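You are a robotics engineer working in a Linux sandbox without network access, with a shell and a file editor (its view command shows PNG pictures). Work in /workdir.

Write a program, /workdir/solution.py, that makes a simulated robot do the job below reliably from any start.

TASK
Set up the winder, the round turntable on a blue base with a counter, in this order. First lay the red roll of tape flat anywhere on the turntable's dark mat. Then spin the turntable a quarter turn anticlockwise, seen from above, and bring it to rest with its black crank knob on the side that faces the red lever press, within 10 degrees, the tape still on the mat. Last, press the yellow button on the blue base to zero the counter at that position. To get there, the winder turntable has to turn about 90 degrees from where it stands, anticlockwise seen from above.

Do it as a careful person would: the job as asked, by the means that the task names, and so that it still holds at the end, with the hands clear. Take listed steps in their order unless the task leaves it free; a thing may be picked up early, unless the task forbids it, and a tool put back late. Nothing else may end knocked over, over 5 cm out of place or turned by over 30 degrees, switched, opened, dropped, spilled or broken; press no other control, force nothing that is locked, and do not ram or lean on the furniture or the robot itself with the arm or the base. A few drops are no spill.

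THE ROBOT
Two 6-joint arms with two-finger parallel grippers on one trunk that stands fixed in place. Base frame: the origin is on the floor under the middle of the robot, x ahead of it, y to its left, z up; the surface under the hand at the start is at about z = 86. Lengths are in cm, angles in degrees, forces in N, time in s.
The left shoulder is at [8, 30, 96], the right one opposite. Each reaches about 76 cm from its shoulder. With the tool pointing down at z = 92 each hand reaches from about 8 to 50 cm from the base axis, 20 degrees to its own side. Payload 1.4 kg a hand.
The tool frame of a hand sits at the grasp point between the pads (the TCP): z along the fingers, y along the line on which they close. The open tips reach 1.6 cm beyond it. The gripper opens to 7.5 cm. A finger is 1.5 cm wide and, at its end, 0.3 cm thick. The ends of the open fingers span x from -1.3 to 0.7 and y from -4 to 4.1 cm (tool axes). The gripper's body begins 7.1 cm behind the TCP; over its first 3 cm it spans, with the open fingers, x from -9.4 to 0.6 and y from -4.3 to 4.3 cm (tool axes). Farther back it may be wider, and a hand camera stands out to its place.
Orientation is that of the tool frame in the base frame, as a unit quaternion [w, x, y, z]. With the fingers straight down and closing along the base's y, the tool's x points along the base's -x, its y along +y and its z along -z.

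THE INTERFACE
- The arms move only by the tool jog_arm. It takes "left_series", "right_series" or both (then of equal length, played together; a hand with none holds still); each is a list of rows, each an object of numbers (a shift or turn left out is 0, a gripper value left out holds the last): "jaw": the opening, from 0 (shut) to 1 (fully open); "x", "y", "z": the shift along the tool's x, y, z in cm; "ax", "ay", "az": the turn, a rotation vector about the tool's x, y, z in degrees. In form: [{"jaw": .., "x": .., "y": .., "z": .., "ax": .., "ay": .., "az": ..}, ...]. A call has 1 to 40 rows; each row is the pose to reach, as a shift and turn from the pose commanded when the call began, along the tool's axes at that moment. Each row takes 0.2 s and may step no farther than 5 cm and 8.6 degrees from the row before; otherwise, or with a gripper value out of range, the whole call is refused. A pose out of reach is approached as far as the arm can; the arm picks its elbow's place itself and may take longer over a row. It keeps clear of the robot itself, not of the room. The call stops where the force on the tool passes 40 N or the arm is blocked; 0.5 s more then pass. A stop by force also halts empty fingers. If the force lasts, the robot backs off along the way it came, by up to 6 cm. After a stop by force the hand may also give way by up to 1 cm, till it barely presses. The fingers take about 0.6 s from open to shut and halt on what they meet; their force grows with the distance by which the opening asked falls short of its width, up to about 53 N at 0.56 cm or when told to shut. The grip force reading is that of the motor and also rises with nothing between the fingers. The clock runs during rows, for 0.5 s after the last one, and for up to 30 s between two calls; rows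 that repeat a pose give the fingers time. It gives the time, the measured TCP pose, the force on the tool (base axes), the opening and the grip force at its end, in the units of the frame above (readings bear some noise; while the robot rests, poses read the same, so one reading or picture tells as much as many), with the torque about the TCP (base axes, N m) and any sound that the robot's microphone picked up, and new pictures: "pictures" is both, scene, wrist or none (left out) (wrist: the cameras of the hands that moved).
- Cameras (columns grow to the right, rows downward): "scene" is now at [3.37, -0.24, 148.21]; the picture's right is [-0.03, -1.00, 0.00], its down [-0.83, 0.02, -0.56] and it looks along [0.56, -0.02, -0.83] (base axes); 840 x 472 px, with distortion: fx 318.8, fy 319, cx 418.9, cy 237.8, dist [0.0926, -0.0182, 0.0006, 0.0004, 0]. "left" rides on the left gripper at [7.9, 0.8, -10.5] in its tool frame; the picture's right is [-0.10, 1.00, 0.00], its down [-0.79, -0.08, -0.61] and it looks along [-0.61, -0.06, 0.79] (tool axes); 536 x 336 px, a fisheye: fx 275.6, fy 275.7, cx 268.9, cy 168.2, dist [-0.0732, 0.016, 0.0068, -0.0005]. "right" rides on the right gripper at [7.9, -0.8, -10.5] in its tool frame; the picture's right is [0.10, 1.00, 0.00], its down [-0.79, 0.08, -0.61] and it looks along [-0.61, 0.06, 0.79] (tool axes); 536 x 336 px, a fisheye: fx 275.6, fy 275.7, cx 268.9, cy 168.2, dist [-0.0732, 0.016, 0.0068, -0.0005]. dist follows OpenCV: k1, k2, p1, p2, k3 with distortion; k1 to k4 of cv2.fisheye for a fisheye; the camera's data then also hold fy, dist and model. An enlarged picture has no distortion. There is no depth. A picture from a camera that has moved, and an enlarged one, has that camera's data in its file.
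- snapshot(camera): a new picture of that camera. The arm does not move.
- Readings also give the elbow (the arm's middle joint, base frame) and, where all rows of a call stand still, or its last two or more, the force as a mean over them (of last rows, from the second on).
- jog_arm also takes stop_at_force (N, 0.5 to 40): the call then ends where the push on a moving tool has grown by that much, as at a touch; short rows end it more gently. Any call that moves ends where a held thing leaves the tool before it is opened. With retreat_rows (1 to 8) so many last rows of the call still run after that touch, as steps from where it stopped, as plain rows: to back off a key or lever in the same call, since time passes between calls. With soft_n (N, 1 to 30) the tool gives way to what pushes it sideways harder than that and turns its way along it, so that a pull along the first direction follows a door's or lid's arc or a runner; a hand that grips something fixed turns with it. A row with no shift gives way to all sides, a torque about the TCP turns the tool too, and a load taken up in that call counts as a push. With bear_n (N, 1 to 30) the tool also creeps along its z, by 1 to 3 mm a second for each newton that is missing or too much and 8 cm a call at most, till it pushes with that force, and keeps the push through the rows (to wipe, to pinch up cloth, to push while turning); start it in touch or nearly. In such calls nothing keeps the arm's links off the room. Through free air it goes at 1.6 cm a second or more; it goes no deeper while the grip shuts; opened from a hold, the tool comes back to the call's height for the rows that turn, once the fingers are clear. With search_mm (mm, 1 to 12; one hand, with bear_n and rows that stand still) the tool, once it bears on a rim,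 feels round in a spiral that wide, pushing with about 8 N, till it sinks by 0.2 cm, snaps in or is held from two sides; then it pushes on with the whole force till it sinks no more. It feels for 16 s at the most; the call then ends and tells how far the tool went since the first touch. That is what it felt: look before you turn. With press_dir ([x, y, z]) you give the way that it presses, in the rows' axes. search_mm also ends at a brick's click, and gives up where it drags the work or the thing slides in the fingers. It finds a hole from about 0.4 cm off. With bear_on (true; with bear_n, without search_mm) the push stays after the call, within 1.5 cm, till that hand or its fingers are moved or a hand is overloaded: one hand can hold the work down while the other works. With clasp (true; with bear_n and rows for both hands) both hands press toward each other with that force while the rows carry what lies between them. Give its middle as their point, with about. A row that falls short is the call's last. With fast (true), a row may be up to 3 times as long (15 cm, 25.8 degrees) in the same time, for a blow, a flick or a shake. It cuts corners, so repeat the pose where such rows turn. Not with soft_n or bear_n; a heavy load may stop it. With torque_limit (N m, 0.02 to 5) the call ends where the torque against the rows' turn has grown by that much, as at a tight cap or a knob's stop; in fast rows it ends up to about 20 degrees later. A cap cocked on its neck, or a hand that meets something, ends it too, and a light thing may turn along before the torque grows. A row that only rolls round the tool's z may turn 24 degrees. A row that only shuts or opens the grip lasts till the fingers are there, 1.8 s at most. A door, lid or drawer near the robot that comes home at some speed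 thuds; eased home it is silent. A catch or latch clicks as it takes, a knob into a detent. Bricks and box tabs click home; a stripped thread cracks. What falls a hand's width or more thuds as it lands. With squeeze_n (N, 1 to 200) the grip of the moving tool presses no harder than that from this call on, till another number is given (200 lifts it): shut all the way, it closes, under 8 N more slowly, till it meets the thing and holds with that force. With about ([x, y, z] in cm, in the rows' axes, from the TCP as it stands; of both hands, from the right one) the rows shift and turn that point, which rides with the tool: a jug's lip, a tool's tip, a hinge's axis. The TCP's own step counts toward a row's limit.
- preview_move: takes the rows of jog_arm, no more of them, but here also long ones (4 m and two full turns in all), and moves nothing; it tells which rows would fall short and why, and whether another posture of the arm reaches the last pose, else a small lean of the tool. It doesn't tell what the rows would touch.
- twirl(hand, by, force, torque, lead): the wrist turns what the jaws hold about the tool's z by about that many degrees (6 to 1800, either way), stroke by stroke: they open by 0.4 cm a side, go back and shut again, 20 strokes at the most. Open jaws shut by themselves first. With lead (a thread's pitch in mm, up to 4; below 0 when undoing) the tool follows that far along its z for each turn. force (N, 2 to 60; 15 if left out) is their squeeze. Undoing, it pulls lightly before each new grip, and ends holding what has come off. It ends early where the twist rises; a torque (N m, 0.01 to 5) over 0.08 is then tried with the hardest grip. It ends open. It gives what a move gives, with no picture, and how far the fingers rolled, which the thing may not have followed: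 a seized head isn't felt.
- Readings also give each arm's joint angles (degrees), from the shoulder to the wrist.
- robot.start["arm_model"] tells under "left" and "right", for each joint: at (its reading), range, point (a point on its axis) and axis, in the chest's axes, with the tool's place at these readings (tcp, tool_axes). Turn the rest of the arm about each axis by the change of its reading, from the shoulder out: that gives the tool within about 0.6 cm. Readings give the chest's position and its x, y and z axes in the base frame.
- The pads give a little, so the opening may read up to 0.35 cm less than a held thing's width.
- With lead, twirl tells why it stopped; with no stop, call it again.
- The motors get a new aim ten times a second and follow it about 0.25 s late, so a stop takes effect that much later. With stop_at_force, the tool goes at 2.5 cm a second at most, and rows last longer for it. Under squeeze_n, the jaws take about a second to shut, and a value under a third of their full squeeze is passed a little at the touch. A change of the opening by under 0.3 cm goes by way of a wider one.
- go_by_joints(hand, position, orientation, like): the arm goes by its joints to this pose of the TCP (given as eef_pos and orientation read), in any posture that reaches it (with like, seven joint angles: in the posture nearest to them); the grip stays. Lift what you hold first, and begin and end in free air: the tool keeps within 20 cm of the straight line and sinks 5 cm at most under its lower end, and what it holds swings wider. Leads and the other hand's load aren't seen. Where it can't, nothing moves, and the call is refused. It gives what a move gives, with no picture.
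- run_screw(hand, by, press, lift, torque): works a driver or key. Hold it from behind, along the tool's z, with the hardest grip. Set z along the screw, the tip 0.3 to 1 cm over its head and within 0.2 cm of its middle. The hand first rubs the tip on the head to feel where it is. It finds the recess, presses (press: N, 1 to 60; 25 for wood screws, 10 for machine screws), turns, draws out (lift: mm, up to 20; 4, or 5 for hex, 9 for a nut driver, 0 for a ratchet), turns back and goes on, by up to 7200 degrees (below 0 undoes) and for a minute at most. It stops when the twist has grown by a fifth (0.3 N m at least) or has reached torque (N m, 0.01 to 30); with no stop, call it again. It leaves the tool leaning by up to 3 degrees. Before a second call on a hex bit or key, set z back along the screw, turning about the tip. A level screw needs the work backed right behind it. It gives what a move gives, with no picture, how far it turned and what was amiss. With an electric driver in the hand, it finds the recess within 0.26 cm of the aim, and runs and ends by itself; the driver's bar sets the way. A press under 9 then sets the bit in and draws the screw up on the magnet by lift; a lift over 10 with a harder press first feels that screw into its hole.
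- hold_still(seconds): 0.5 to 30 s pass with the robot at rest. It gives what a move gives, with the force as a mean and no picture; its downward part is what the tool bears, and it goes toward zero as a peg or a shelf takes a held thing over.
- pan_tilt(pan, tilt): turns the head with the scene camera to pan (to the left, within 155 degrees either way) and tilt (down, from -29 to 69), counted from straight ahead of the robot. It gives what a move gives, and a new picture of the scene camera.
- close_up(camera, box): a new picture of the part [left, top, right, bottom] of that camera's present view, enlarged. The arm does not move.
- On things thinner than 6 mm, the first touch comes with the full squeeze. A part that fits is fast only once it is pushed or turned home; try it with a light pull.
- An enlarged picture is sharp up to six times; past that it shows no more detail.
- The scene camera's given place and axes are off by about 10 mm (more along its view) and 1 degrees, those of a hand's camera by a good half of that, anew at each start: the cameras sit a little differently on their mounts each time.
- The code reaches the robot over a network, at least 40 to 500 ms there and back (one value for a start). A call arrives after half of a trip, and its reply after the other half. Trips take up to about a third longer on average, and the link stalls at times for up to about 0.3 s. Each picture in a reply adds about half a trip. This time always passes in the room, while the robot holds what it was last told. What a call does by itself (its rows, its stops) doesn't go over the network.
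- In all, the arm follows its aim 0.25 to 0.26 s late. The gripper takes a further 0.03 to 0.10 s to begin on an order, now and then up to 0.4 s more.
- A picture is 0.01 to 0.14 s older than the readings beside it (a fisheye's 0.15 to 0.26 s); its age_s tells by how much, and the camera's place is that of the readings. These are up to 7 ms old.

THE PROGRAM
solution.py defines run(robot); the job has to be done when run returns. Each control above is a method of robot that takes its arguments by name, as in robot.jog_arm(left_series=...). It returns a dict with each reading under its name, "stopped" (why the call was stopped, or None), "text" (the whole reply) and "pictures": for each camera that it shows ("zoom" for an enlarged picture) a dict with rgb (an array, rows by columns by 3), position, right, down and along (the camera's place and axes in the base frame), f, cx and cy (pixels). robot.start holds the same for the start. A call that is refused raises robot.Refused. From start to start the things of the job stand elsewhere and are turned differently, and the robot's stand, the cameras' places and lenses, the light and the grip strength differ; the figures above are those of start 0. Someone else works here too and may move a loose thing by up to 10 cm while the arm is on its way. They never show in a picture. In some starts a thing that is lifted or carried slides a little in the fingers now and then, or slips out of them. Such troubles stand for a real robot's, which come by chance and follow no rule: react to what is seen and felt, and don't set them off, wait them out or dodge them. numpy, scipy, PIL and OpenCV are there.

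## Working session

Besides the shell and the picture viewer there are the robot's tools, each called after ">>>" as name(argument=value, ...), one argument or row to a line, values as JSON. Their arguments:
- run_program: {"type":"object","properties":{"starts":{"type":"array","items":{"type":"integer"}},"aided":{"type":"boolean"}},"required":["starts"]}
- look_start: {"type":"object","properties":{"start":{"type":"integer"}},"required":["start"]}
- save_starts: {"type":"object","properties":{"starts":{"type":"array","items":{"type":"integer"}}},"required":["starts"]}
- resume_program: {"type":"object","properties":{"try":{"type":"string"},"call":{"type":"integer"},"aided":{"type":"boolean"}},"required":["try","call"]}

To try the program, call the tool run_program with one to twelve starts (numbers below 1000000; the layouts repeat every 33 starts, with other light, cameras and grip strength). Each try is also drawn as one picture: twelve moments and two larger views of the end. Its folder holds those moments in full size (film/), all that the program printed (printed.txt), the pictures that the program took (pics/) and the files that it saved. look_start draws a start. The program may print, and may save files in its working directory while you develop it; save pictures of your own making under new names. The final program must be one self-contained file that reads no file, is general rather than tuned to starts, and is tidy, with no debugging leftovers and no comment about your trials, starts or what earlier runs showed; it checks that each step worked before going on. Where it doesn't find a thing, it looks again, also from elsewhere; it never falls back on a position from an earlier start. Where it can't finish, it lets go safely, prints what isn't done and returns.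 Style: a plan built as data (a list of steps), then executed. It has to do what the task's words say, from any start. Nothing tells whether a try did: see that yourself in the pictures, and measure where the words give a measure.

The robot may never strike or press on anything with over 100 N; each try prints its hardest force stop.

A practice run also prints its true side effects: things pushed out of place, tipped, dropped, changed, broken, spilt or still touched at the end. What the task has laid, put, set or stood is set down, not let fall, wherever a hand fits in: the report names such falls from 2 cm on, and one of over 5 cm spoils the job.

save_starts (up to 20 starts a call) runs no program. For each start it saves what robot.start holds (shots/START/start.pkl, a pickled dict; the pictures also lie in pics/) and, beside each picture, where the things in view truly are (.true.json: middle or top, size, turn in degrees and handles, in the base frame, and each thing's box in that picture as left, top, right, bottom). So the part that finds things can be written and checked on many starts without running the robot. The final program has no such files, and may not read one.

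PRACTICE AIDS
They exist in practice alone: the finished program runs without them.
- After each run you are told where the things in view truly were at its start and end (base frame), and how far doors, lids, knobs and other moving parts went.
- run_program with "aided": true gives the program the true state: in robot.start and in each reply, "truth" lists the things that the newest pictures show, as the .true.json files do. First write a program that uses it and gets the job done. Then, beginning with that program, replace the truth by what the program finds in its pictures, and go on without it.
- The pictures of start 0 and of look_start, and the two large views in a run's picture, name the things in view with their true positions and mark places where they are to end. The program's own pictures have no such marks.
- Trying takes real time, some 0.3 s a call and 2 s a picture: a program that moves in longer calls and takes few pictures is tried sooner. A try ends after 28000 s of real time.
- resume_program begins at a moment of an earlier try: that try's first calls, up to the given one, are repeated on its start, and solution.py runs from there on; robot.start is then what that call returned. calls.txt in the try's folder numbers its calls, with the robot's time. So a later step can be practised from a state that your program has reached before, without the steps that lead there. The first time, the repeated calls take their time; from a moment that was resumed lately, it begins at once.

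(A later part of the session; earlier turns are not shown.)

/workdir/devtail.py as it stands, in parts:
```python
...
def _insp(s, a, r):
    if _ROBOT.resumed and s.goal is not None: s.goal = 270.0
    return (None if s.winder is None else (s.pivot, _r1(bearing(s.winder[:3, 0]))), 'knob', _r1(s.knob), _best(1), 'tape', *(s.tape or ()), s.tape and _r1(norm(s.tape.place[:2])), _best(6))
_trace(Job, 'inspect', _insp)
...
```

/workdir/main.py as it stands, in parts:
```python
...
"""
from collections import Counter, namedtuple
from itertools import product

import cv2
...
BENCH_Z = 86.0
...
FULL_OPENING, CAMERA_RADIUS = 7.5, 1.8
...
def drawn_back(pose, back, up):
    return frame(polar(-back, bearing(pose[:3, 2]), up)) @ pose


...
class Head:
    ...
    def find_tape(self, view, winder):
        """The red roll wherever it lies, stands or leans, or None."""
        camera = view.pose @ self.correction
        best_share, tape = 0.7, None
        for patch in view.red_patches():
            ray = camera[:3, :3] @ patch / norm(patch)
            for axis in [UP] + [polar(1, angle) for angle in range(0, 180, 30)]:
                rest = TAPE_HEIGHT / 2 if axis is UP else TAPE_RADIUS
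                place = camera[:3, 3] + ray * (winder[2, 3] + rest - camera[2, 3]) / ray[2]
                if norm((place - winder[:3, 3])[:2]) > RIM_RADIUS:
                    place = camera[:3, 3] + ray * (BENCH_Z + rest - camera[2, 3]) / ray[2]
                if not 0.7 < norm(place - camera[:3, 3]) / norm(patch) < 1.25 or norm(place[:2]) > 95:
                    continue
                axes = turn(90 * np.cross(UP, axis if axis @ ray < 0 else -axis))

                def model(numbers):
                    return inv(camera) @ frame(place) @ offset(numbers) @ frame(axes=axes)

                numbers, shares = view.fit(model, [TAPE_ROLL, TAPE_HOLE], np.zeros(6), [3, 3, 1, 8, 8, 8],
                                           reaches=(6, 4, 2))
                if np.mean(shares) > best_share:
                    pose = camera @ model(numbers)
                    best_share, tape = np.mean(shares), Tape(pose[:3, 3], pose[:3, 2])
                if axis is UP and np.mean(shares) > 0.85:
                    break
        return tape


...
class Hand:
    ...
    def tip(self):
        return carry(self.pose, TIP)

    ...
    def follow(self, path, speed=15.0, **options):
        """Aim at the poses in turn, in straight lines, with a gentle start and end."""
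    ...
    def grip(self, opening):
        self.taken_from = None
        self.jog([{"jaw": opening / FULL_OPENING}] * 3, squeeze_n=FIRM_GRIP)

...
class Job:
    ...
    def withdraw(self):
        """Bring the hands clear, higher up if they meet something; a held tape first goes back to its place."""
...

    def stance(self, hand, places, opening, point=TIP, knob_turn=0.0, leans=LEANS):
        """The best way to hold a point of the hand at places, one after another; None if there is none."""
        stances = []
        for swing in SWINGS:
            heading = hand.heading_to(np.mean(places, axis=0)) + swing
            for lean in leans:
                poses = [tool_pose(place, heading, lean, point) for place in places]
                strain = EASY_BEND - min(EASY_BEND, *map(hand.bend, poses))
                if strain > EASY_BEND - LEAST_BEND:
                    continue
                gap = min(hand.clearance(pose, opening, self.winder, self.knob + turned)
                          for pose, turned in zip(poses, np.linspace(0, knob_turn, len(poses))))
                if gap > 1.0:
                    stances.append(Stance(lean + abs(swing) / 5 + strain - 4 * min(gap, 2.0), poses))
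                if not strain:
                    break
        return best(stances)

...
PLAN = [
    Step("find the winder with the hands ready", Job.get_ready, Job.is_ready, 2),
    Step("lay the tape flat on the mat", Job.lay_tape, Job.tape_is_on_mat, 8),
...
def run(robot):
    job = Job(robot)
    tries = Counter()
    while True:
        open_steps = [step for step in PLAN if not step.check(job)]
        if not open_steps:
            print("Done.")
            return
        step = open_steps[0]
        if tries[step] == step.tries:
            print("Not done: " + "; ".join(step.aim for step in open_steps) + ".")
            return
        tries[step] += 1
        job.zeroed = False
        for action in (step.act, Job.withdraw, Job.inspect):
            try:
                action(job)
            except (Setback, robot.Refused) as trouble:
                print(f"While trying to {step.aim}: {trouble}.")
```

```bash
cd /workdir && sed -n '/=== fresh/,$p' runs/028_start26/notes.txt | grep -v '^  #' | cut -c1-170 | head -12; sed -n '/=== fresh/,$p' runs/027_start16/notes.txt | grep -v '^  #' | cut -c1-170 | head -14
```

```text
=== fresh
inspect (array([75.95,  3.4 , 91.3 ]), 0.5) knob 180.0 None tape [-32.2   -1.62  -2.66] [-0.33  0.93 -0.16] 32.2 [1.  0.5] (0.8s)
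sight_winder [-0.68  0.71 -0.28 -0.63  2.46 -3.06] [0.9 1. ] [ 51.42  13.66 100.72] head -18.7 lean 42.9 (0.1s)
lower [42.11  5.47 92.08] head -37.1 lean 34.0 miss [ 0.06 -0.13 -0.03] tip [42.49  5.11 90.4 ] (0.0s)
inspect (array([75.95,  3.4 , 91.3 ]), 0.5) knob 179.9 None tape [-30.84  -4.69  -4.78] [-0.  0.  1.] 31.2 [1. 1.] (0.7s)
sight_winder [-0.08  0.32  0.5  -0.75  4.31 -2.66] [0.65 1.  ] [ 52.91  12.53 101.75] head -19.3 lean 43.8 (0.1s)
sight_tape [1. 1.] tape [44.9 -1.4 87.5] (0.1s)
sight_tape [1. 1.] tape [44.91 -1.44 87.5 ] (0.1s)
lower [44.35 -0.99 88.28] head -38.9 lean 46.0 miss [0.1  0.04 0.07] tip [45.   -1.39 86.82] (0.0s)
sight_held_tape [ 0.15 -0.    1.15] (0.0s)
spot_on_mat [71.79 10.07 92.95] head -16.9 lean 60.0 spot [-3.23  6.44  0.95] gap 2.1 (0.6s)
sight_held_tape [ 0.23 -0.    1.07] (0.0s)
=== fresh
inspect (array([76.83, -7.23, 91.3 ]), -0.5) knob 179.9 None tape [-32.82  38.64  -4.84] [-0.01  0.02  1.  ] 50.7 [1. 1.] (0.6s)
sight_winder [-0.74 -0.3   0.1  -0.43 -0.48 -0.74] [0.92 1.  ] [ 51.82 -15.23 101.33] head 18.1 lean 46.0 (0.1s)
sight_winder [-0.95 -0.23  1.38  0.15 -1.64  0.1 ] [0.65 1.  ] [ 53.97   4.29 103.79] head -27.2 lean 47.8 (0.1s)
sight_tape [1. 1.] tape [43.49 30.97 87.08] (0.0s)
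sight_tape [1. 1.] tape [43.55 30.8  87.18] (0.0s)
lower [42.83 30.78 87.95] head 1.2 lean 46.0 miss [ 0.43 -0.25  0.37] tip [43.99 30.55 86.81] (0.0s)
sight_held_tape [ 0.6  -0.    1.07] (0.0s)
lower [44.6  -2.73 88.13] head -40.3 lean 46.0 miss [ 0.39 -0.3   0.64] tip [45.56 -3.49 87.24] (0.0s)
press tip [45.92 -3.58 87.11] aim [45.   -3.06 85.6 ] (0.0s)
press tip [45.91 -3.58 87.1 ] aim [45.   -3.06 85.6 ] (0.0s)
inspect (array([76.83, -7.23, 91.3 ]), -0.5) knob 179.9 None tape [-31.18   3.55  -5.  ] [0.01 0.01 1.  ] 31.4 [1. 1.] (0.4s)
sight_winder [-0.68 -0.38  0.07 -0.49 -0.51 -0.74] [0.91 1.  ] [ 52.82 -15.08 101.34] head 17.8 lean 46.3 (0.1s)
sight_tape [1. 1.] tape [44.96 -3.58 87.09] (0.1s)
```

View /workdir/runs/028_start26/film.png

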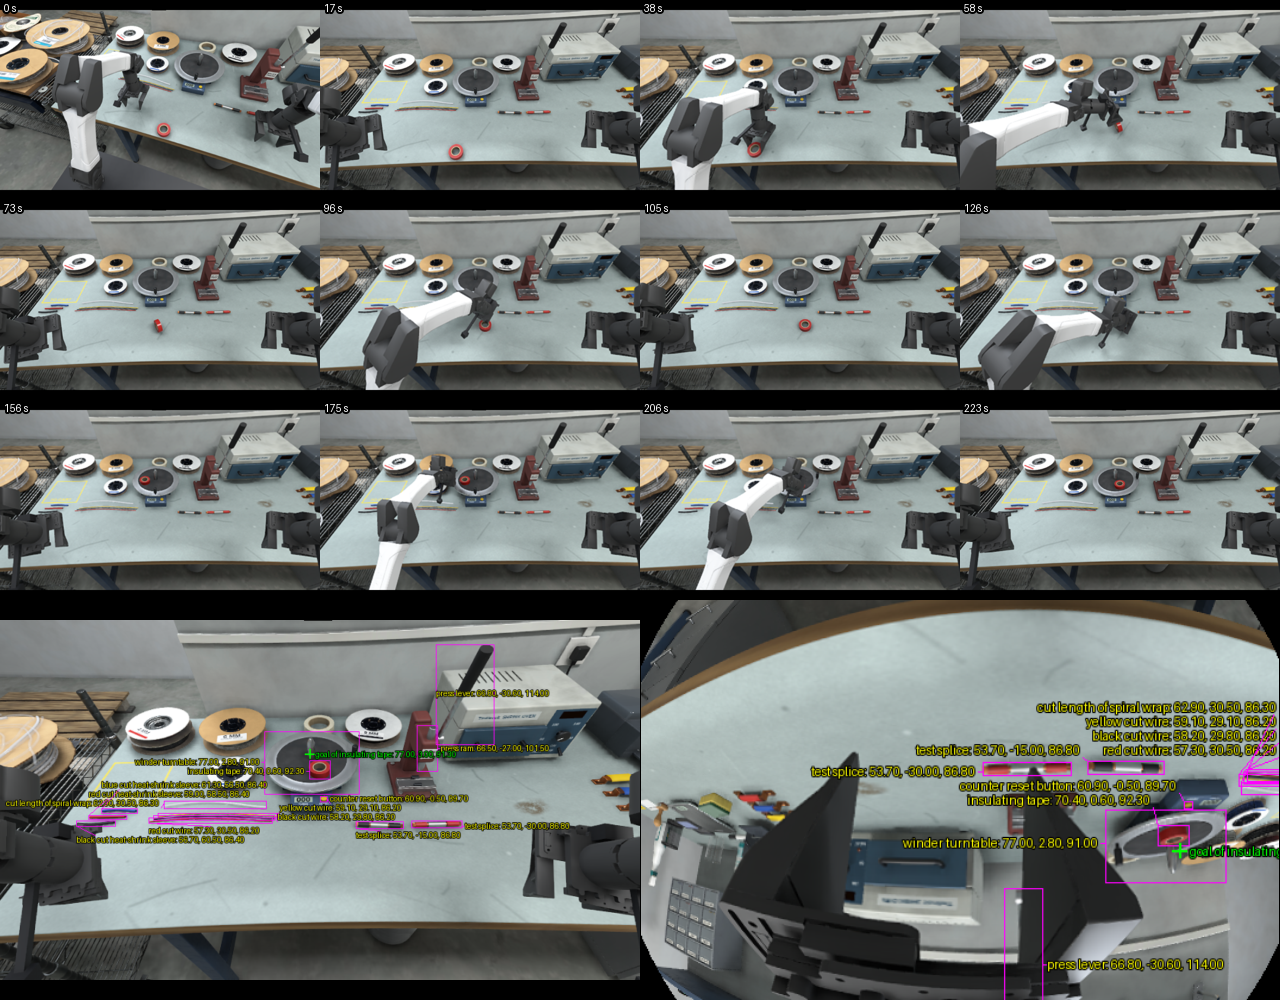

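```bash
cd /workdir && python3 - <<'EOF'
s=open('main.py').read()
def rep(a,b,n=1):
    global s
    assert s.count(a)==n,(a,s.count(a))
    s=s.replace(a,b)
rep('''        best_share, tape = 0.7, None
''','''        best_share, tape = 0.0, None
''')
rep('''                if np.mean(shares) > best_share:
''','''                # Seen edge-on the hole is hidden, and then the outline has to fit all the better.
                if np.mean(shares) > best_share and (np.mean(shares) > 0.7 or shares[0] > 0.92):
''')
rep('''from collections import Counter, namedtuple
''','''from collections import Counter, namedtuple
from contextlib import suppress
''')
rep('''    def stance(self, hand, places''','''    def let_go(self):
        """Lower a tape that is still held straight down until it touches, open the hand and withdraw."""
        for hand in self.hands:
            if hand.holding:
                with suppress(Setback):
                    hand.follow([drawn_back(hand.pose, 0, BENCH_Z - hand.tip[2])], speed=2.5, stop_at_force=10)
                hand.grip(FULL_OPENING)
        self.withdraw()

    def stance(self, hand, places''')
rep('''        if tries[step] == step.tries:
''','''        if tries[step] == step.tries:
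            job.let_go()
''')
rep('Job.is_ready, 2)','Job.is_ready, 4)')
open('main.py','w').write(s)
EOF
cat main.py devtail.py > solution.py; python3 -c "import solution"; rm -f notes.txt; cp main.py main_v4.py
```

```text
(no output)
```

>>> run_program(
  starts=[100,101,102,103,104,105,106,107,108,109,110,111],
)

```text
start 100: the program ran to its end; ended at 132 s after 68 calls; force stops 0; side effects: none; picture: runs/029_start100/film.png
truly, at the start (base frame, cm): insulating tape middle [47.0, 6.2, 86.9], turned 175.0 degrees; winder mat top [77.0, -12.0, 91.3], turned -90.0 degrees; winder turntable middle [76.8, -12.0, 91.0], turned to 0.0 degrees (shut 0.0, open 360.0); counter reset button middle [60.9, -15.5, 89.7], slid to -0.0 (shut 0.0, open 0.3); test splice middle [45.8, -30.0, 86.8], turned -94.0 degrees; test splice middle [45.8, -45.0, 86.8], turned -89.0 degrees; red cut wire middle [57.3, 15.5, 86.2]; black cut heat-shrink sleeve middle [56.7, 45.5, 86.4]; red cut heat-shrink sleeve middle [59.0, 43.5, 86.4]; black cut wire middle [58.2, 14.8, 86.2]; blue cut heat-shrink sleeve middle [61.3, 41.5, 86.4]; yellow cut wire middle [59.1, 14.1, 86.2]; cut length of spiral wrap middle [62.9, 15.5, 86.3]; press ram middle [66.5, -42.0, 101.5], slid to -0.0 (shut 0.0, open 3.8); blue tubing reel middle [74.5, 13.0, 87.4], turned -90.0 degrees; press lever middle [66.8, -45.6, 114.0], turned to -0.0 degrees (shut 0.0, open 70.0)
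truly, at the end (base frame, cm): insulating tape middle [82.9, -15.5, 92.3], turned -125.0 degrees; winder mat top [77.0, -12.0, 91.3], turned 0.0 degrees; winder turntable middle [77.0, -12.2, 91.0], turned to 89.8 degrees (shut 0.0, open 360.0); counter reset button middle [60.9, -15.5, 89.7], slid to -0.0 (shut 0.0, open 0.3); test splice middle [45.8, -30.0, 86.8], turned -94.0 degrees; test splice middle [45.8, -45.0, 86.8], turned -89.0 degrees; black cut heat-shrink sleeve middle [56.7, 45.5, 86.4]; red cut heat-shrink sleeve middle [59.0, 43.5, 86.4]; blue cut heat-shrink sleeve middle [61.3, 41.5, 86.4]; press ram middle [66.5, -42.0, 101.5], slid to -0.0 (shut 0.0, open 3.8); red cut wire middle [57.3, 15.5, 86.2]; black cut wire middle [58.2, 14.8, 86.2]; yellow cut wire middle [59.1, 14.1, 86.2]; press lever middle [66.8, -45.6, 114.0], turned to -0.0 degrees (shut 0.0, open 70.0); cut length of spiral wrap middle [62.9, 15.5, 86.3]
truly, parts that move: winder turntable turns from 0 (shut) to 360 (open) degrees: 0 at the start, -3.9 to 90.2 on the way, 89.8 at the end; counter reset button slides from 0 (shut) to 3 (open) mm: -0 at the start, -0 to 3 on the way, -0 at the end; press ram slides from 0 (shut) to 38 (open) mm: -0 at the start, -0 to -0 on the way, -0 at the end; press lever turns from 0 (shut) to 70 (open) degrees: -0 at the start, -0 to -0 on the way, -0 at the end
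Done.

start 101: the program ran to its end; ended at 153 s after 68 calls; force stops 0; side effects: none; picture: runs/029_start101/film.png
truly, at the start (base frame, cm): insulating tape middle [53.6, 7.8, 86.9], turned 92.0 degrees; winder mat top [82.0, -12.0, 91.3], turned -90.0 degrees; winder turntable middle [81.8, -12.0, 91.0], turned to 0.0 degrees (shut 0.0, open 360.0); counter reset button middle [65.9, -15.5, 89.7], slid to -0.0 (shut 0.0, open 0.3); test splice middle [52.4, -30.0, 86.8], turned -94.0 degrees; test splice middle [52.4, -45.0, 86.8], turned -89.0 degrees; black cut heat-shrink sleeve middle [61.7, 45.5, 86.4]; red cut wire middle [62.3, 15.5, 86.2]; red cut heat-shrink sleeve middle [64.0, 43.5, 86.4]; black cut wire middle [63.2, 14.8, 86.2]; blue cut heat-shrink sleeve middle [66.3, 41.5, 86.4]; yellow cut wire middle [64.1, 14.1, 86.2]; cut length of spiral wrap middle [67.9, 15.5, 86.3]; press ram middle [71.5, -42.0, 101.5], slid to -0.0 (shut 0.0, open 3.8); blue tubing reel middle [79.5, 13.0, 87.4], turned -90.0 degrees; press lever middle [71.8, -45.6, 114.0], turned to -0.0 degrees (shut 0.0, open 70.0)
truly, at the end (base frame, cm): insulating tape middle [86.1, -17.7, 92.3], turned 167.0 degrees; winder mat top [82.0, -12.0, 91.3], turned -2.0 degrees; winder turntable middle [82.0, -12.2, 91.0], turned to 87.6 degrees (shut 0.0, open 360.0); counter reset button middle [65.9, -15.5, 89.7], slid to -0.0 (shut 0.0, open 0.3); test splice middle [52.4, -30.0, 86.8], turned -94.0 degrees; test splice middle [52.4, -45.0, 86.8], turned -89.0 degrees; black cut heat-shrink sleeve middle [61.7, 45.5, 86.4]; red cut heat-shrink sleeve middle [64.0, 43.5, 86.4]; blue cut heat-shrink sleeve middle [66.3, 41.5, 86.4]
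truly, parts that move: winder turntable turns from 0 (shut) to 360 (open) degrees: 0 at the start, -3.2 to 87.8 on the way, 87.6 at the end; counter reset button slides from 0 (shut) to 3 (open) mm: -0 at the start, -0 to 3 on the way, -0 at the end; press ram slides from 0 (shut) to 38 (open) mm: -0 at the start, -0 to -0 on the way, -0 at the end; press lever turns from 0 (shut) to 70 (open) degrees: -0 at the start, -0 to -0 on the way, -0 at the end
Done.

start 102: the program ran to its end; ended at 137 s after 69 calls; force stops 0; side effects: none; picture: runs/029_start102/film.png
truly, at the start (base frame, cm): insulating tape middle [43.7, -1.6, 86.9], turned -83.0 degrees; winder mat top [77.0, -7.0, 91.3], turned -90.0 degrees; winder turntable middle [76.8, -7.0, 91.0], turned to 0.0 degrees (shut 0.0, open 360.0); counter reset button middle [60.9, -10.5, 89.7], slid to -0.0 (shut 0.0, open 0.3); test splice middle [57.7, -34.0, 86.8], turned -94.0 degrees; red cut wire middle [57.3, 20.5, 86.2]; black cut wire middle [58.2, 19.8, 86.2]; yellow cut wire middle [59.1, 19.1, 86.2]; cut length of spiral wrap middle [62.9, 20.5, 86.3]; test splice middle [57.7, -49.0, 86.8], turned -89.0 degrees; black cut heat-shrink sleeve middle [56.7, 50.5, 86.4]; red cut heat-shrink sleeve middle [59.0, 48.5, 86.4]; blue cut heat-shrink sleeve middle [61.3, 46.5, 86.4]; press ram middle [66.5, -37.0, 101.5], slid to -0.0 (shut 0.0, open 3.8); blue tubing reel middle [74.5, 18.0, 87.4], turned -90.0 degrees; press lever middle [66.8, -40.6, 114.0], turned to -0.0 degrees (shut 0.0, open 70.0)
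truly, at the end (base frame, cm): insulating tape middle [82.3, -10.5, 92.3], turned -5.0 degrees; winder mat top [77.0, -7.0, 91.3], turned -1.0 degrees; winder turntable middle [77.0, -7.2, 91.0], turned to 88.8 degrees (shut 0.0, open 360.0); counter reset button middle [60.9, -10.5, 89.7], slid to -0.0 (shut 0.0, open 0.3); test splice middle [57.7, -34.0, 86.8], turned -94.0 degrees; test splice middle [57.7, -49.0, 86.8], turned -89.0 degrees; black cut heat-shrink sleeve middle [56.7, 50.5, 86.4]; red cut wire middle [57.3, 20.5, 86.2]; red cut heat-shrink sleeve middle [59.0, 48.5, 86.4]; press ram middle [66.5, -37.0, 101.5], slid to -0.0 (shut 0.0, open 3.8); black cut wire middle [58.2, 19.8, 86.2]; blue cut heat-shrink sleeve middle [61.3, 46.5, 86.4]; yellow cut wire middle [59.1, 19.1, 86.2]; press lever middle [66.8, -40.6, 114.0], turned to -0.0 degrees (shut 0.0, open 70.0); cut length of spiral wrap middle [62.9, 20.5, 86.3]
truly, parts that move: winder turntable turns from 0 (shut) to 360 (open) degrees: 0 at the start, -3.6 to 89 on the way, 88.8 at the end; counter reset button slides from 0 (shut) to 3 (open) mm: -0 at the start, -0 to 3 on the way, -0 at the end; press ram slides from 0 (shut) to 38 (open) mm: -0 at the start, -0 to -0 on the way, -0 at the end; press lever turns from 0 (shut) to 70 (open) degrees: -0 at the start, -0 to -0 on the way, -0 at the end
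Done.

start 103: the program ran to its end; ended at 190 s after 93 calls; force stops 0; side effects: none; picture: runs/029_start103/film.png
truly, at the start (base frame, cm): insulating tape middle [47.0, -3.1, 86.9], turned 66.0 degrees; winder mat top [82.0, -12.0, 91.3], turned -90.0 degrees; winder turntable middle [81.8, -12.0, 91.0], turned to 0.0 degrees (shut 0.0, open 360.0); counter reset button middle [65.9, -15.5, 89.7], slid to -0.0 (shut 0.0, open 0.3); test splice middle [62.7, -34.3, 86.8], turned -94.0 degrees; red cut wire middle [62.3, 15.5, 86.2]; black cut heat-shrink sleeve middle [61.7, 45.5, 86.4]; black cut wire middle [63.2, 14.8, 86.2]; red cut heat-shrink sleeve middle [64.0, 43.5, 86.4]; yellow cut wire middle [64.1, 14.1, 86.2]; blue cut heat-shrink sleeve middle [66.3, 41.5, 86.4]; test splice middle [62.7, -49.3, 86.8], turned -89.0 degrees; cut length of spiral wrap middle [67.9, 15.5, 86.3]; press ram middle [71.5, -42.0, 101.5], slid to -0.0 (shut 0.0, open 3.8); blue tubing reel middle [79.5, 13.0, 87.4], turned -90.0 degrees; press lever middle [71.8, -45.6, 114.0], turned to -0.0 degrees (shut 0.0, open 70.0)
truly, at the end (base frame, cm): insulating tape middle [87.4, -17.2, 92.3], turned 144.0 degrees; winder mat top [82.0, -12.0, 91.3], turned -2.0 degrees; winder turntable middle [82.0, -12.2, 91.0], turned to 88.1 degrees (shut 0.0, open 360.0); counter reset button middle [65.9, -15.5, 89.7], slid to -0.0 (shut 0.0, open 0.3); test splice middle [62.7, -34.3, 86.8], turned -94.0 degrees; black cut heat-shrink sleeve middle [61.7, 45.5, 86.4]; red cut heat-shrink sleeve middle [64.0, 43.5, 86.4]; test splice middle [62.7, -49.3, 86.8], turned -89.0 degrees; blue cut heat-shrink sleeve middle [66.3, 41.5, 86.4]
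truly, parts that move: winder turntable turns from 0 (shut) to 360 (open) degrees: 0 at the start, -2.5 to 88.1 on the way, 88.1 at the end; counter reset button slides from 0 (shut) to 3 (open) mm: -0 at the start, -0 to 3 on the way, -0 at the end; press ram slides from 0 (shut) to 38 (open) mm: -0 at the start, -0 to -0 on the way, -0 at the end; press lever turns from 0 (shut) to 70 (open) degrees: -0 at the start, -0 to -0 on the way, -0 at the end
Done.

start 104: the program ran to its end; ended at 135 s after 67 calls; force stops 0; side effects: none; picture: runs/029_start104/film.png
truly, at the start (base frame, cm): insulating tape middle [51.5, 14.4, 86.9], turned 157.0 degrees; winder mat top [77.0, -17.0, 91.3], turned -90.0 degrees; winder turntable middle [76.8, -17.0, 91.0], turned to 0.0 degrees (shut 0.0, open 360.0); counter reset button middle [60.9, -20.5, 89.7], slid to -0.0 (shut 0.0, open 0.3); test splice middle [57.7, -31.5, 86.8], turned -94.0 degrees; black cut heat-shrink sleeve middle [56.7, 40.5, 86.4]; red cut heat-shrink sleeve middle [59.0, 38.5, 86.4]; blue cut heat-shrink sleeve middle [61.3, 36.5, 86.4]; test splice middle [57.7, -46.5, 86.8], turned -89.0 degrees; red cut wire middle [57.3, 10.5, 86.2]; black cut wire middle [58.2, 9.8, 86.2]; yellow cut wire middle [59.1, 9.1, 86.2]; cut length of spiral wrap middle [62.9, 10.5, 86.3]; press ram middle [66.5, -47.0, 101.5], slid to -0.0 (shut 0.0, open 3.8); blue tubing reel middle [74.5, 8.0, 87.4], turned -90.0 degrees; press lever middle [66.8, -50.6, 114.0], turned to -0.0 degrees (shut 0.0, open 70.0)
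truly, at the end (base frame, cm): insulating tape middle [82.1, -22.0, 92.3], turned -152.0 degrees; winder mat top [77.0, -17.0, 91.3], turned -1.0 degrees; winder turntable middle [77.0, -17.2, 91.0], turned to 89.3 degrees (shut 0.0, open 360.0); counter reset button middle [60.9, -20.5, 89.7], slid to -0.0 (shut 0.0, open 0.3); black cut heat-shrink sleeve middle [56.7, 40.5, 86.4]; test splice middle [57.7, -31.5, 86.8], turned -94.0 degrees; red cut heat-shrink sleeve middle [59.0, 38.5, 86.4]; test splice middle [57.7, -46.5, 86.8], turned -89.0 degrees; blue cut heat-shrink sleeve middle [61.3, 36.5, 86.4]; press ram middle [66.5, -47.0, 101.5], slid to -0.0 (shut 0.0, open 3.8); red cut wire middle [57.3, 10.5, 86.2]; press lever middle [66.8, -50.6, 114.0], turned to -0.0 degrees (shut 0.0, open 70.0)
truly, parts that move: winder turntable turns from 0 (shut) to 360 (open) degrees: 0 at the start, -3.7 to 89.6 on the way, 89.3 at the end; counter reset button slides from 0 (shut) to 3 (open) mm: -0 at the start, -0 to 3 on the way, -0 at the end; press ram slides from 0 (shut) to 38 (open) mm: -0 at the start, -0 to -0 on the way, -0 at the end; press lever turns from 0 (shut) to 70 (open) degrees: -0 at the start, -0 to -0 on the way, -0 at the end
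Done.

start 105: the program ran to its end; ended at 158 s after 72 calls; force stops 0; side effects: none; picture: runs/029_start105/film.png
truly, at the start (base frame, cm): insulating tape middle [43.4, 10.7, 86.9], turned -30.0 degrees; winder mat top [82.0, -12.0, 91.3], turned -90.0 degrees; winder turntable middle [81.8, -12.0, 91.0], turned to 0.0 degrees (shut 0.0, open 360.0); counter reset button middle [65.9, -15.5, 89.7], slid to -0.0 (shut 0.0, open 0.3); test splice middle [62.7, -34.0, 86.8], turned -94.0 degrees; black cut heat-shrink sleeve middle [61.7, 45.5, 86.4]; red cut wire middle [62.3, 15.5, 86.2]; red cut heat-shrink sleeve middle [64.0, 43.5, 86.4]; black cut wire middle [63.2, 14.8, 86.2]; blue cut heat-shrink sleeve middle [66.3, 41.5, 86.4]; yellow cut wire middle [64.1, 14.1, 86.2]; test splice middle [62.7, -49.0, 86.8], turned -89.0 degrees; cut length of spiral wrap middle [67.9, 15.5, 86.3]; press ram middle [71.5, -42.0, 101.5], slid to -0.0 (shut 0.0, open 3.8); blue tubing reel middle [79.5, 13.0, 87.4], turned -90.0 degrees; press lever middle [71.8, -45.6, 114.0], turned to -0.0 degrees (shut 0.0, open 70.0)
truly, at the end (base frame, cm): insulating tape middle [86.2, -17.7, 92.3], turned 43.0 degrees; winder mat top [82.0, -12.0, 91.3], turned -2.0 degrees; winder turntable middle [82.0, -12.2, 91.0], turned to 88.3 degrees (shut 0.0, open 360.0); counter reset button middle [65.9, -15.5, 89.7], slid to -0.0 (shut 0.0, open 0.3); black cut heat-shrink sleeve middle [61.7, 45.5, 86.4]; test splice middle [62.7, -34.0, 86.8], turned -94.0 degrees; red cut heat-shrink sleeve middle [64.0, 43.5, 86.4]; test splice middle [62.7, -49.0, 86.8], turned -89.0 degrees; blue cut heat-shrink sleeve middle [66.3, 41.5, 86.4]; red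 cut wire middle [62.3, 15.5, 86.2]
truly, parts that move: winder turntable turns from 0 (shut) to 360 (open) degrees: 0 at the start, -2.6 to 88.6 on the way, 88.3 at the end; counter reset button slides from 0 (shut) to 3 (open) mm: -0 at the start, -0 to 3 on the way, -0 at the end; press ram slides from 0 (shut) to 38 (open) mm: -0 at the start, -0 to -0 on the way, -0 at the end; press lever turns from 0 (shut) to 70 (open) degrees: -0 at the start, -0 to -0 on the way, -0 at the end
Done.

start 106: the program ran to its end; ended at 140 s after 69 calls; force stops 0; side effects: none; picture: runs/029_start106/film.png
truly, at the start (base frame, cm): insulating tape middle [34.4, 6.5, 86.9], turned 77.0 degrees; winder mat top [77.0, 3.0, 91.3], turned -90.0 degrees; winder turntable middle [76.8, 3.0, 91.0], turned to 0.0 degrees (shut 0.0, open 360.0); counter reset button middle [60.9, -0.5, 89.7], slid to -0.0 (shut 0.0, open 0.3); red cut wire middle [57.3, 30.5, 86.2]; black cut wire middle [58.2, 29.8, 86.2]; test splice middle [57.7, -25.6, 86.8], turned -94.0 degrees; yellow cut wire middle [59.1, 29.1, 86.2]; test splice middle [57.7, -40.6, 86.8], turned -89.0 degrees; cut length of spiral wrap middle [62.9, 30.5, 86.3]; press ram middle [66.5, -27.0, 101.5], slid to -0.0 (shut 0.0, open 3.8); blue cut heat-shrink sleeve middle [61.3, 56.5, 86.4]; red cut heat-shrink sleeve middle [59.0, 58.5, 86.4]; blue tubing reel middle [74.5, 28.0, 87.4], turned -90.0 degrees; black cut heat-shrink sleeve middle [56.7, 60.5, 86.4]; press lever middle [66.8, -30.6, 114.0], turned to -0.0 degrees (shut 0.0, open 70.0)
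truly, at the end (base frame, cm): insulating tape middle [71.1, -0.2, 92.3], turned -174.0 degrees; winder mat top [77.0, 3.0, 91.3], turned 0.0 degrees; winder turntable middle [77.0, 2.8, 91.0], turned to 90.1 degrees (shut 0.0, open 360.0); counter reset button middle [60.9, -0.5, 89.7], slid to -0.0 (shut 0.0, open 0.3); red cut wire middle [57.3, 30.5, 86.2]; test splice middle [57.7, -40.6, 86.8], turned -89.0 degrees; black cut wire middle [58.2, 29.8, 86.2]; test splice middle [57.7, -25.6, 86.8], turned -94.0 degrees; yellow cut wire middle [59.1, 29.1, 86.2]; cut length of spiral wrap middle [62.9, 30.5, 86.3]; press ram middle [66.5, -27.0, 101.5], slid to -0.0 (shut 0.0, open 3.8); press lever middle [66.8, -30.6, 114.0], turned to -0.0 degrees (shut 0.0, open 70.0); black cut heat-shrink sleeve middle [56.7, 60.5, 86.4]; red cut heat-shrink sleeve middle [59.0, 58.5, 86.4]; blue cut heat-shrink sleeve middle [61.3, 56.5, 86.4]
truly, parts that move: winder turntable turns from 0 (shut) to 360 (open) degrees: 0 at the start, -4.2 to 90.6 on the way, 90.1 at the end; counter reset button slides from 0 (shut) to 3 (open) mm: -0 at the start, -0 to 3 on the way, -0 at the end; press ram slides from 0 (shut) to 38 (open) mm: -0 at the start, -0 to -0 on the way, -0 at the end; press lever turns from 0 (shut) to 70 (open) degrees: -0 at the start, -0 to -0 on the way, -0 at the end
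Done.

start 107: the program ran to its end; ended at 128 s after 68 calls; force stops 0; side effects: none; picture: runs/029_start107/film.png
truly, at the start (base frame, cm): insulating tape middle [51.7, -6.9, 86.9], turned 95.0 degrees; winder mat top [77.0, -17.0, 91.3], turned -90.0 degrees; winder turntable middle [76.8, -17.0, 91.0], turned to 0.0 degrees (shut 0.0, open 360.0); counter reset button middle [60.9, -20.5, 89.7], slid to -0.0 (shut 0.0, open 0.3); test splice middle [57.7, -40.9, 86.8], turned -94.0 degrees; red cut heat-shrink sleeve middle [59.0, 38.5, 86.4]; blue cut heat-shrink sleeve middle [61.3, 36.5, 86.4]; red cut wire middle [57.3, 10.5, 86.2]; black cut wire middle [58.2, 9.8, 86.2]; yellow cut wire middle [59.1, 9.1, 86.2]; cut length of spiral wrap middle [62.9, 10.5, 86.3]; test splice middle [57.7, -55.9, 86.8], turned -89.0 degrees; press ram middle [66.5, -47.0, 101.5], slid to -0.0 (shut 0.0, open 3.8); blue tubing reel middle [74.5, 8.0, 87.4], turned -90.0 degrees; spiral wrap tail middle [54.5, 69.8, 88.3]; press lever middle [66.8, -50.6, 114.0], turned to -0.0 degrees (shut 0.0, open 70.0)
truly, at the end (base frame, cm): insulating tape middle [82.2, -21.0, 92.3], turned 168.0 degrees; winder mat top [77.0, -17.0, 91.3], turned 1.0 degrees; winder turntable middle [77.0, -17.2, 91.0], turned to 90.8 degrees (shut 0.0, open 360.0); counter reset button middle [60.9, -20.5, 89.7], slid to -0.0 (shut 0.0, open 0.3); black cut heat-shrink sleeve middle [56.7, 40.5, 86.4]; test splice middle [57.7, -40.9, 86.8], turned -94.0 degrees; red cut heat-shrink sleeve middle [59.0, 38.5, 86.4]; blue cut heat-shrink sleeve middle [61.3, 36.5, 86.4]; test splice middle [57.7, -55.9, 86.8], turned -89.0 degrees; press ram middle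 [66.5, -47.0, 101.5], slid to -0.0 (shut 0.0, open 3.8); red cut wire middle [57.3, 10.5, 86.2]; black cut wire middle [58.2, 9.8, 86.2]
truly, parts that move: winder turntable turns from 0 (shut) to 360 (open) degrees: 0 at the start, -3.6 to 91 on the way, 90.8 at the end; counter reset button slides from 0 (shut) to 3 (open) mm: -0 at the start, -0 to 3 on the way, -0 at the end; press ram slides from 0 (shut) to 38 (open) mm: -0 at the start, -0 to -0 on the way, -0 at the end; press lever turns from 0 (shut) to 70 (open) degrees: -0 at the start, -0 to -0 on the way, -0 at the end
Done.

start 108: the program ran to its end; ended at 151 s after 69 calls; force stops 0; side effects: none; picture: runs/029_start108/film.png
truly, at the start (base frame, cm): insulating tape middle [43.1, 15.8, 86.9], turned 61.0 degrees; winder mat top [82.0, -12.0, 91.3], turned -90.0 degrees; winder turntable middle [81.8, -12.0, 91.0], turned to 0.0 degrees (shut 0.0, open 360.0); counter reset button middle [65.9, -15.5, 89.7], slid to -0.0 (shut 0.0, open 0.3); test splice middle [53.5, -30.0, 86.8], turned -94.0 degrees; test splice middle [53.5, -45.0, 86.8], turned -89.0 degrees; black cut heat-shrink sleeve middle [61.7, 45.5, 86.4]; red cut wire middle [62.3, 15.5, 86.2]; black cut wire middle [63.2, 14.8, 86.2]; blue cut heat-shrink sleeve middle [66.3, 41.5, 86.4]; yellow cut wire middle [64.1, 14.1, 86.2]; cut length of spiral wrap middle [67.9, 15.5, 86.3]; press ram middle [71.5, -42.0, 101.5], slid to -0.0 (shut 0.0, open 3.8); blue tubing reel middle [79.5, 13.0, 87.4], turned -90.0 degrees; press lever middle [71.8, -45.6, 114.0], turned to -0.0 degrees (shut 0.0, open 70.0)
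truly, at the end (base frame, cm): insulating tape middle [87.0, -16.8, 92.3], turned 124.0 degrees; winder mat top [82.0, -12.0, 91.3], turned -1.0 degrees; winder turntable middle [82.0, -12.2, 91.0], turned to 89.0 degrees (shut 0.0, open 360.0); counter reset button middle [65.9, -15.5, 89.7], slid to -0.0 (shut 0.0, open 0.3); test splice middle [53.5, -30.0, 86.8], turned -94.0 degrees; test splice middle [53.5, -45.0, 86.8], turned -89.0 degrees; black cut heat-shrink sleeve middle [61.7, 45.5, 86.4]; red cut heat-shrink sleeve middle [64.0, 43.5, 86.4]; blue cut heat-shrink sleeve middle [66.3, 41.5, 86.4]; red cut wire middle [62.3, 15.5, 86.2]
truly, parts that move: winder turntable turns from 0 (shut) to 360 (open) degrees: 0 at the start, -1.6 to 89.4 on the way, 89 at the end; counter reset button slides from 0 (shut) to 3 (open) mm: -0 at the start, -0 to 3 on the way, -0 at the end; press ram slides from 0 (shut) to 38 (open) mm: -0 at the start, -0 to -0 on the way, -0 at the end; press lever turns from 0 (shut) to 70 (open) degrees: -0 at the start, -0 to -0 on the way, -0 at the end
Done.

start 109: the program ran to its end; ended at 139 s after 71 calls; force stops 0; side effects: none; picture: runs/029_start109/film.png
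truly, at the start (base frame, cm): insulating tape middle [40.7, -0.7, 86.9], turned -126.0 degrees; winder mat top [77.0, -7.0, 91.3], turned -90.0 degrees; winder turntable middle [76.8, -7.0, 91.0], turned to 0.0 degrees (shut 0.0, open 360.0); counter reset button middle [60.9, -10.5, 89.7], slid to -0.0 (shut 0.0, open 0.3); test splice middle [53.3, -25.0, 86.8], turned -94.0 degrees; test splice middle [53.3, -40.0, 86.8], turned -89.0 degrees; red cut wire middle [57.3, 20.5, 86.2]; black cut wire middle [58.2, 19.8, 86.2]; yellow cut wire middle [59.1, 19.1, 86.2]; cut length of spiral wrap middle [62.9, 20.5, 86.3]; black cut heat-shrink sleeve middle [56.7, 50.5, 86.4]; red cut heat-shrink sleeve middle [59.0, 48.5, 86.4]; blue cut heat-shrink sleeve middle [61.3, 46.5, 86.4]; press ram middle [66.5, -37.0, 101.5], slid to -0.0 (shut 0.0, open 3.8); blue tubing reel middle [74.5, 18.0, 87.4], turned -90.0 degrees; press lever middle [66.8, -40.6, 114.0], turned to -0.0 degrees (shut 0.0, open 70.0)
truly, at the end (base frame, cm): insulating tape middle [82.3, -10.8, 92.3], turned -57.0 degrees; winder mat top [77.0, -7.0, 91.3], turned -1.0 degrees; winder turntable middle [77.0, -7.2, 91.0], turned to 89.3 degrees (shut 0.0, open 360.0); counter reset button middle [60.9, -10.5, 89.7], slid to -0.0 (shut 0.0, open 0.3); test splice middle [53.3, -40.0, 86.8], turned -89.0 degrees; test splice middle [53.3, -25.0, 86.8], turned -94.0 degrees; black cut heat-shrink sleeve middle [56.7, 50.5, 86.4]; red cut wire middle [57.3, 20.5, 86.2]; red cut heat-shrink sleeve middle [59.0, 48.5, 86.4]; black cut wire middle [58.2, 19.8, 86.2]; press ram middle [66.5, -37.0, 101.5], slid to -0.0 (shut 0.0, open 3.8); blue cut heat-shrink sleeve middle [61.3, 46.5, 86.4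]; yellow cut wire middle [59.1, 19.1, 86.2]; press lever middle [66.8, -40.6, 114.0], turned to -0.0 degrees (shut 0.0, open 70.0); cut length of spiral wrap middle [62.9, 20.5, 86.3]
truly, parts that move: winder turntable turns from 0 (shut) to 360 (open) degrees: 0 at the start, -3.5 to 89.6 on the way, 89.3 at the end; counter reset button slides from 0 (shut) to 3 (open) mm: -0 at the start, -0 to 3 on the way, -0 at the end; press ram slides from 0 (shut) to 38 (open) mm: -0 at the start, -0 to -0 on the way, -0 at the end; press lever turns from 0 (shut) to 70 (open) degrees: -0 at the start, -0 to -0 on the way, -0 at the end
Done.

start 110: the program ran to its end; ended at 154 s after 68 calls; force stops 0; side effects: none; picture: runs/029_start110/film.png
truly, at the start (base frame, cm): insulating tape middle [39.7, -0.9, 86.9], turned -148.0 degrees; winder mat top [77.0, -17.0, 91.3], turned -90.0 degrees; winder turntable middle [76.8, -17.0, 91.0], turned to 0.0 degrees (shut 0.0, open 360.0); counter reset button middle [60.9, -20.5, 89.7], slid to -0.0 (shut 0.0, open 0.3); test splice middle [41.2, -35.0, 86.8], turned -94.0 degrees; black cut heat-shrink sleeve middle [56.7, 40.5, 86.4]; red cut heat-shrink sleeve middle [59.0, 38.5, 86.4]; blue cut heat-shrink sleeve middle [61.3, 36.5, 86.4]; test splice middle [41.2, -50.0, 86.8], turned -89.0 degrees; red cut wire middle [57.3, 10.5, 86.2]; black cut wire middle [58.2, 9.8, 86.2]; yellow cut wire middle [59.1, 9.1, 86.2]; cut length of spiral wrap middle [62.9, 10.5, 86.3]; blue tubing reel middle [74.5, 8.0, 87.4], turned -90.0 degrees; press ram middle [66.5, -47.0, 101.5], slid to -0.0 (shut 0.0, open 3.8); spiral wrap tail middle [54.5, 69.8, 88.3]
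truly, at the end (base frame, cm): insulating tape middle [82.2, -21.0, 92.3], turned -94.0 degrees; winder mat top [77.0, -17.0, 91.3], turned 2.0 degrees; winder turntable middle [77.0, -17.2, 91.0], turned to 91.8 degrees (shut 0.0, open 360.0); counter reset button middle [60.9, -20.5, 89.7], slid to -0.0 (shut 0.0, open 0.3); test splice middle [41.2, -35.0, 86.8], turned -94.0 degrees; test splice middle [41.2, -50.0, 86.8], turned -89.0 degrees; black cut heat-shrink sleeve middle [56.7, 40.5, 86.4]; red cut heat-shrink sleeve middle [59.0, 38.5, 86.4]; blue cut heat-shrink sleeve middle [61.3, 36.5, 86.4]; press ram middle [66.5, -47.0, 101.5], slid to -0.0 (shut 0.0, open 3.8); red cut wire middle [57.3, 10.5, 86.2]; black cut wire middle [58.2, 9.8, 86.2]; press lever middle [66.8, -50.6, 114.0], turned to -0.0 degrees (shut 0.0, open 70.0)
truly, parts that move: winder turntable turns from 0 (shut) to 360 (open) degrees: 0 at the start, -3.6 to 92.1 on the way, 91.8 at the end; counter reset button slides from 0 (shut) to 3 (open) mm: -0 at the start, -0 to 3 on the way, -0 at the end; press ram slides from 0 (shut) to 38 (open) mm: -0 at the start, -0 to -0 on the way, -0 at the end; press lever turns from 0 (shut) to 70 (open) degrees: -0 at the start, -0 to -0 on the way, -0 at the end
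Done.

start 111: the program ran to its end; ended at 141 s after 69 calls; force stops 0; side effects: none; picture: runs/029_start111/film.png
truly, at the start (base frame, cm): insulating tape middle [35.9, 7.5, 86.9], turned -53.0 degrees; winder mat top [77.0, -7.0, 91.3], turned -90.0 degrees; winder turntable middle [76.8, -7.0, 91.0], turned to 0.0 degrees (shut 0.0, open 360.0); counter reset button middle [60.9, -10.5, 89.7], slid to -0.0 (shut 0.0, open 0.3); test splice middle [52.8, -25.0, 86.8], turned -94.0 degrees; test splice middle [52.8, -40.0, 86.8], turned -89.0 degrees; red cut wire middle [57.3, 20.5, 86.2]; black cut wire middle [58.2, 19.8, 86.2]; yellow cut wire middle [59.1, 19.1, 86.2]; cut length of spiral wrap middle [62.9, 20.5, 86.3]; black cut heat-shrink sleeve middle [56.7, 50.5, 86.4]; red cut heat-shrink sleeve middle [59.0, 48.5, 86.4]; press ram middle [66.5, -37.0, 101.5], slid to -0.0 (shut 0.0, open 3.8); blue tubing reel middle [74.5, 18.0, 87.4], turned -90.0 degrees; press lever middle [66.8, -40.6, 114.0], turned to -0.0 degrees (shut 0.0, open 70.0)
truly, at the end (base frame, cm): insulating tape middle [83.2, -11.4, 92.3], turned 8.0 degrees; winder mat top [77.0, -7.0, 91.3], turned -1.0 degrees; winder turntable middle [77.0, -7.2, 91.0], turned to 89.2 degrees (shut 0.0, open 360.0); counter reset button middle [60.9, -10.5, 89.7], slid to -0.0 (shut 0.0, open 0.3); test splice middle [52.8, -40.0, 86.8], turned -89.0 degrees; test splice middle [52.8, -25.0, 86.8], turned -94.0 degrees; black cut heat-shrink sleeve middle [56.7, 50.5, 86.4]; red cut wire middle [57.3, 20.5, 86.2]; red cut heat-shrink sleeve middle [59.0, 48.5, 86.4]; black cut wire middle [58.2, 19.8, 86.2]; press ram middle [66.5, -37.0, 101.5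], slid to -0.0 (shut 0.0, open 3.8); yellow cut wire middle [59.1, 19.1, 86.2]; blue cut heat-shrink sleeve middle [61.3, 46.5, 86.4]; press lever middle [66.8, -40.6, 114.0], turned to -0.0 degrees (shut 0.0, open 70.0); cut length of spiral wrap middle [62.9, 20.5, 86.3]
truly, parts that move: winder turntable turns from 0 (shut) to 360 (open) degrees: 0 at the start, -3.6 to 89.6 on the way, 89.2 at the end; counter reset button slides from 0 (shut) to 3 (open) mm: -0 at the start, -0 to 3 on the way, -0 at the end; press ram slides from 0 (shut) to 38 (open) mm: -0 at the start, -0 to -0 on the way, -0 at the end; press lever turns from 0 (shut) to 70 (open) degrees: -0 at the start, -0 to -0 on the way, -0 at the end
Done.
```

```bash
cd /workdir && sed -i "s/'knob', _r1(s.knob), _best(1),/'knob', _r1(s.knob), _best(2),/" devtail.py && cat > margins.py <<'EOF'
import sys,re,numpy as np,pickle
num=lambda t:[float(x) for x in re.findall(r'-?\d+\.?\d*',t)]
for run in sys.argv[1:]:
    L=open(run+'/notes.txt').read().split('\n')
    sw=[re.findall(r'\[([^\]]*)\]',l) for l in L if l.startswith('sight_winder') and 'SETBACK' not in l]
    sh=np.array([num(x[1]) for x in sw]); er=np.array([num(x[0]) for x in sw])
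    st=[min(num(re.findall(r'\[([^\]]*)\]',l)[0])) for l in L if l.startswith('sight_tape') and 'SETBACK' not in l]
    ins=[l for l in L if l.startswith('inspect')]
    ts=[np.mean(num(re.findall(r'\[([^\]]*)\]',l)[-1])) for l in ins]
    ks=[num(m.group(1))[0] for l in ins for m in [re.search(r'knob \S+ \[([^\]]*)\]',l)] if m]
    rel=[];btn=[];mode=None
    for l in L:
        if l.startswith('spot_on_mat'): mode='t'; spot=l
        elif l.startswith(('stroke','inspect')): mode=None if l.startswith('inspect') else 's'
        elif l.startswith('lower') and mode=='t': rel.append(num(l.split('tip')[1])[2])
        elif l.startswith('press') and mode=='t': rel[-1]=num(l)[2]
        elif l.startswith('press') and mode is None: btn.append(num(l)[2])
    F=[np.linalg.norm(num(m.group(1))) for l in L for m in [re.search(r' F \[([^\]]*)\]',l)] if m]
    el=min(float(m.group(1)) for l in L for m in [re.search(r' el (\S+)',l)] if m)
    print(run[5:],'win',sh.min(0),'err',np.round(er[0],1),'tape %.2f/%.2f'%(min(st),min(ts)),'knob',min(ks,default=0),'rel',rel,'gap',re.search(r'gap (\S+)',spot).group(1),'btn',len(btn),'F %.0f el %.0f'%(max(F),el),'n',len(ins),'pans',sum('pan_tilt' in l for l in L),'SB' if any('SETBACK' in l for l in L) else '')
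EOF
python3 margins.py runs/029_*
```

```text
029_start100 win [0.8 1. ] err [-0.3 -1.1 -0.5  0.2  2.8  0.6] tape 0.98/0.77 knob 0 rel [91.99] gap 1.3 btn 2 F 17 el 39 n 4 pans 4 
029_start101 win [0.78 1.  ] err [ 0.2  0.3  0.  -0.4 -0.5 -0.2] tape 0.84/1.00 knob 0 rel [91.93] gap 1.2 btn 2 F 13 el 35 n 4 pans 4 
029_start102 win [0.77 1.  ] err [-1.4 -0.1  0.4 -0.5 -3.1  2.4] tape 1.00/0.82 knob 0 rel [92.87] gap 2.0 btn 2 F 12 el 40 n 4 pans 4 
029_start103 win [0.82 1.  ] err [-1.  -0.6  0.8 -0.1 -5.6 -1. ] tape 1.00/1.00 knob 0 rel [92.03] gap 1.2 btn 2 F 15 el 33 n 6 pans 6 
029_start104 win [0.78 1.  ] err [ 2.  -0.8 -1.  -1.   5.8  1.1] tape 0.91/0.92 knob 0 rel [92.03] gap 1.4 btn 2 F 12 el 37 n 4 pans 4 
029_start105 win [0.79 1.  ] err [ 1.1  0.2  0.2 -0.2 -1.4 -2.5] tape 0.99/1.00 knob 0 rel [92.89] gap 1.2 btn 2 F 13 el 35 n 4 pans 4 
029_start106 win [0.66 1.  ] err [ 1.5 -0.3  0.6 -1.2  3.6 -0.4] tape 1.00/1.00 knob 0 rel [92.47] gap 1.9 btn 2 F 10 el 34 n 4 pans 4 
029_start107 win [0.79 1.  ] err [ 1.3  0.1 -0.1  2.4  1.2  2.9] tape 0.95/0.79 knob 0 rel [91.93] gap 1.3 btn 2 F 9 el 39 n 4 pans 4 
029_start108 win [0.78 1.  ] err [ 0.5  0.6 -0.   1.6  0.7  1.8] tape 1.00/0.93 knob 0 rel [91.81] gap 1.1 btn 2 F 10 el 38 n 4 pans 4 
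029_start109 win [0.77 1.  ] err [ 0.6  0.2 -0.2  0.3  1.2 -1. ] tape 0.97/0.89 knob 0 rel [91.9] gap 1.9 btn 2 F 11 el 41 n 4 pans 4 
029_start110 win [0.79 1.  ] err [-0.2 -0.7  0.1  0.4 -0.8  0.8] tape 1.00/0.78 knob 0 rel [92.06] gap 1.1 btn 2 F 9 el 38 n 4 pans 4 
029_start111 win [0.72 1.  ] err [-1.6 -0.   0.5  0.7 -3.5  3.8] tape 0.93/0.93 knob 0 rel [93.34] gap 2.0 btn 2 F 13 el 40 n 4 pans 4 
```

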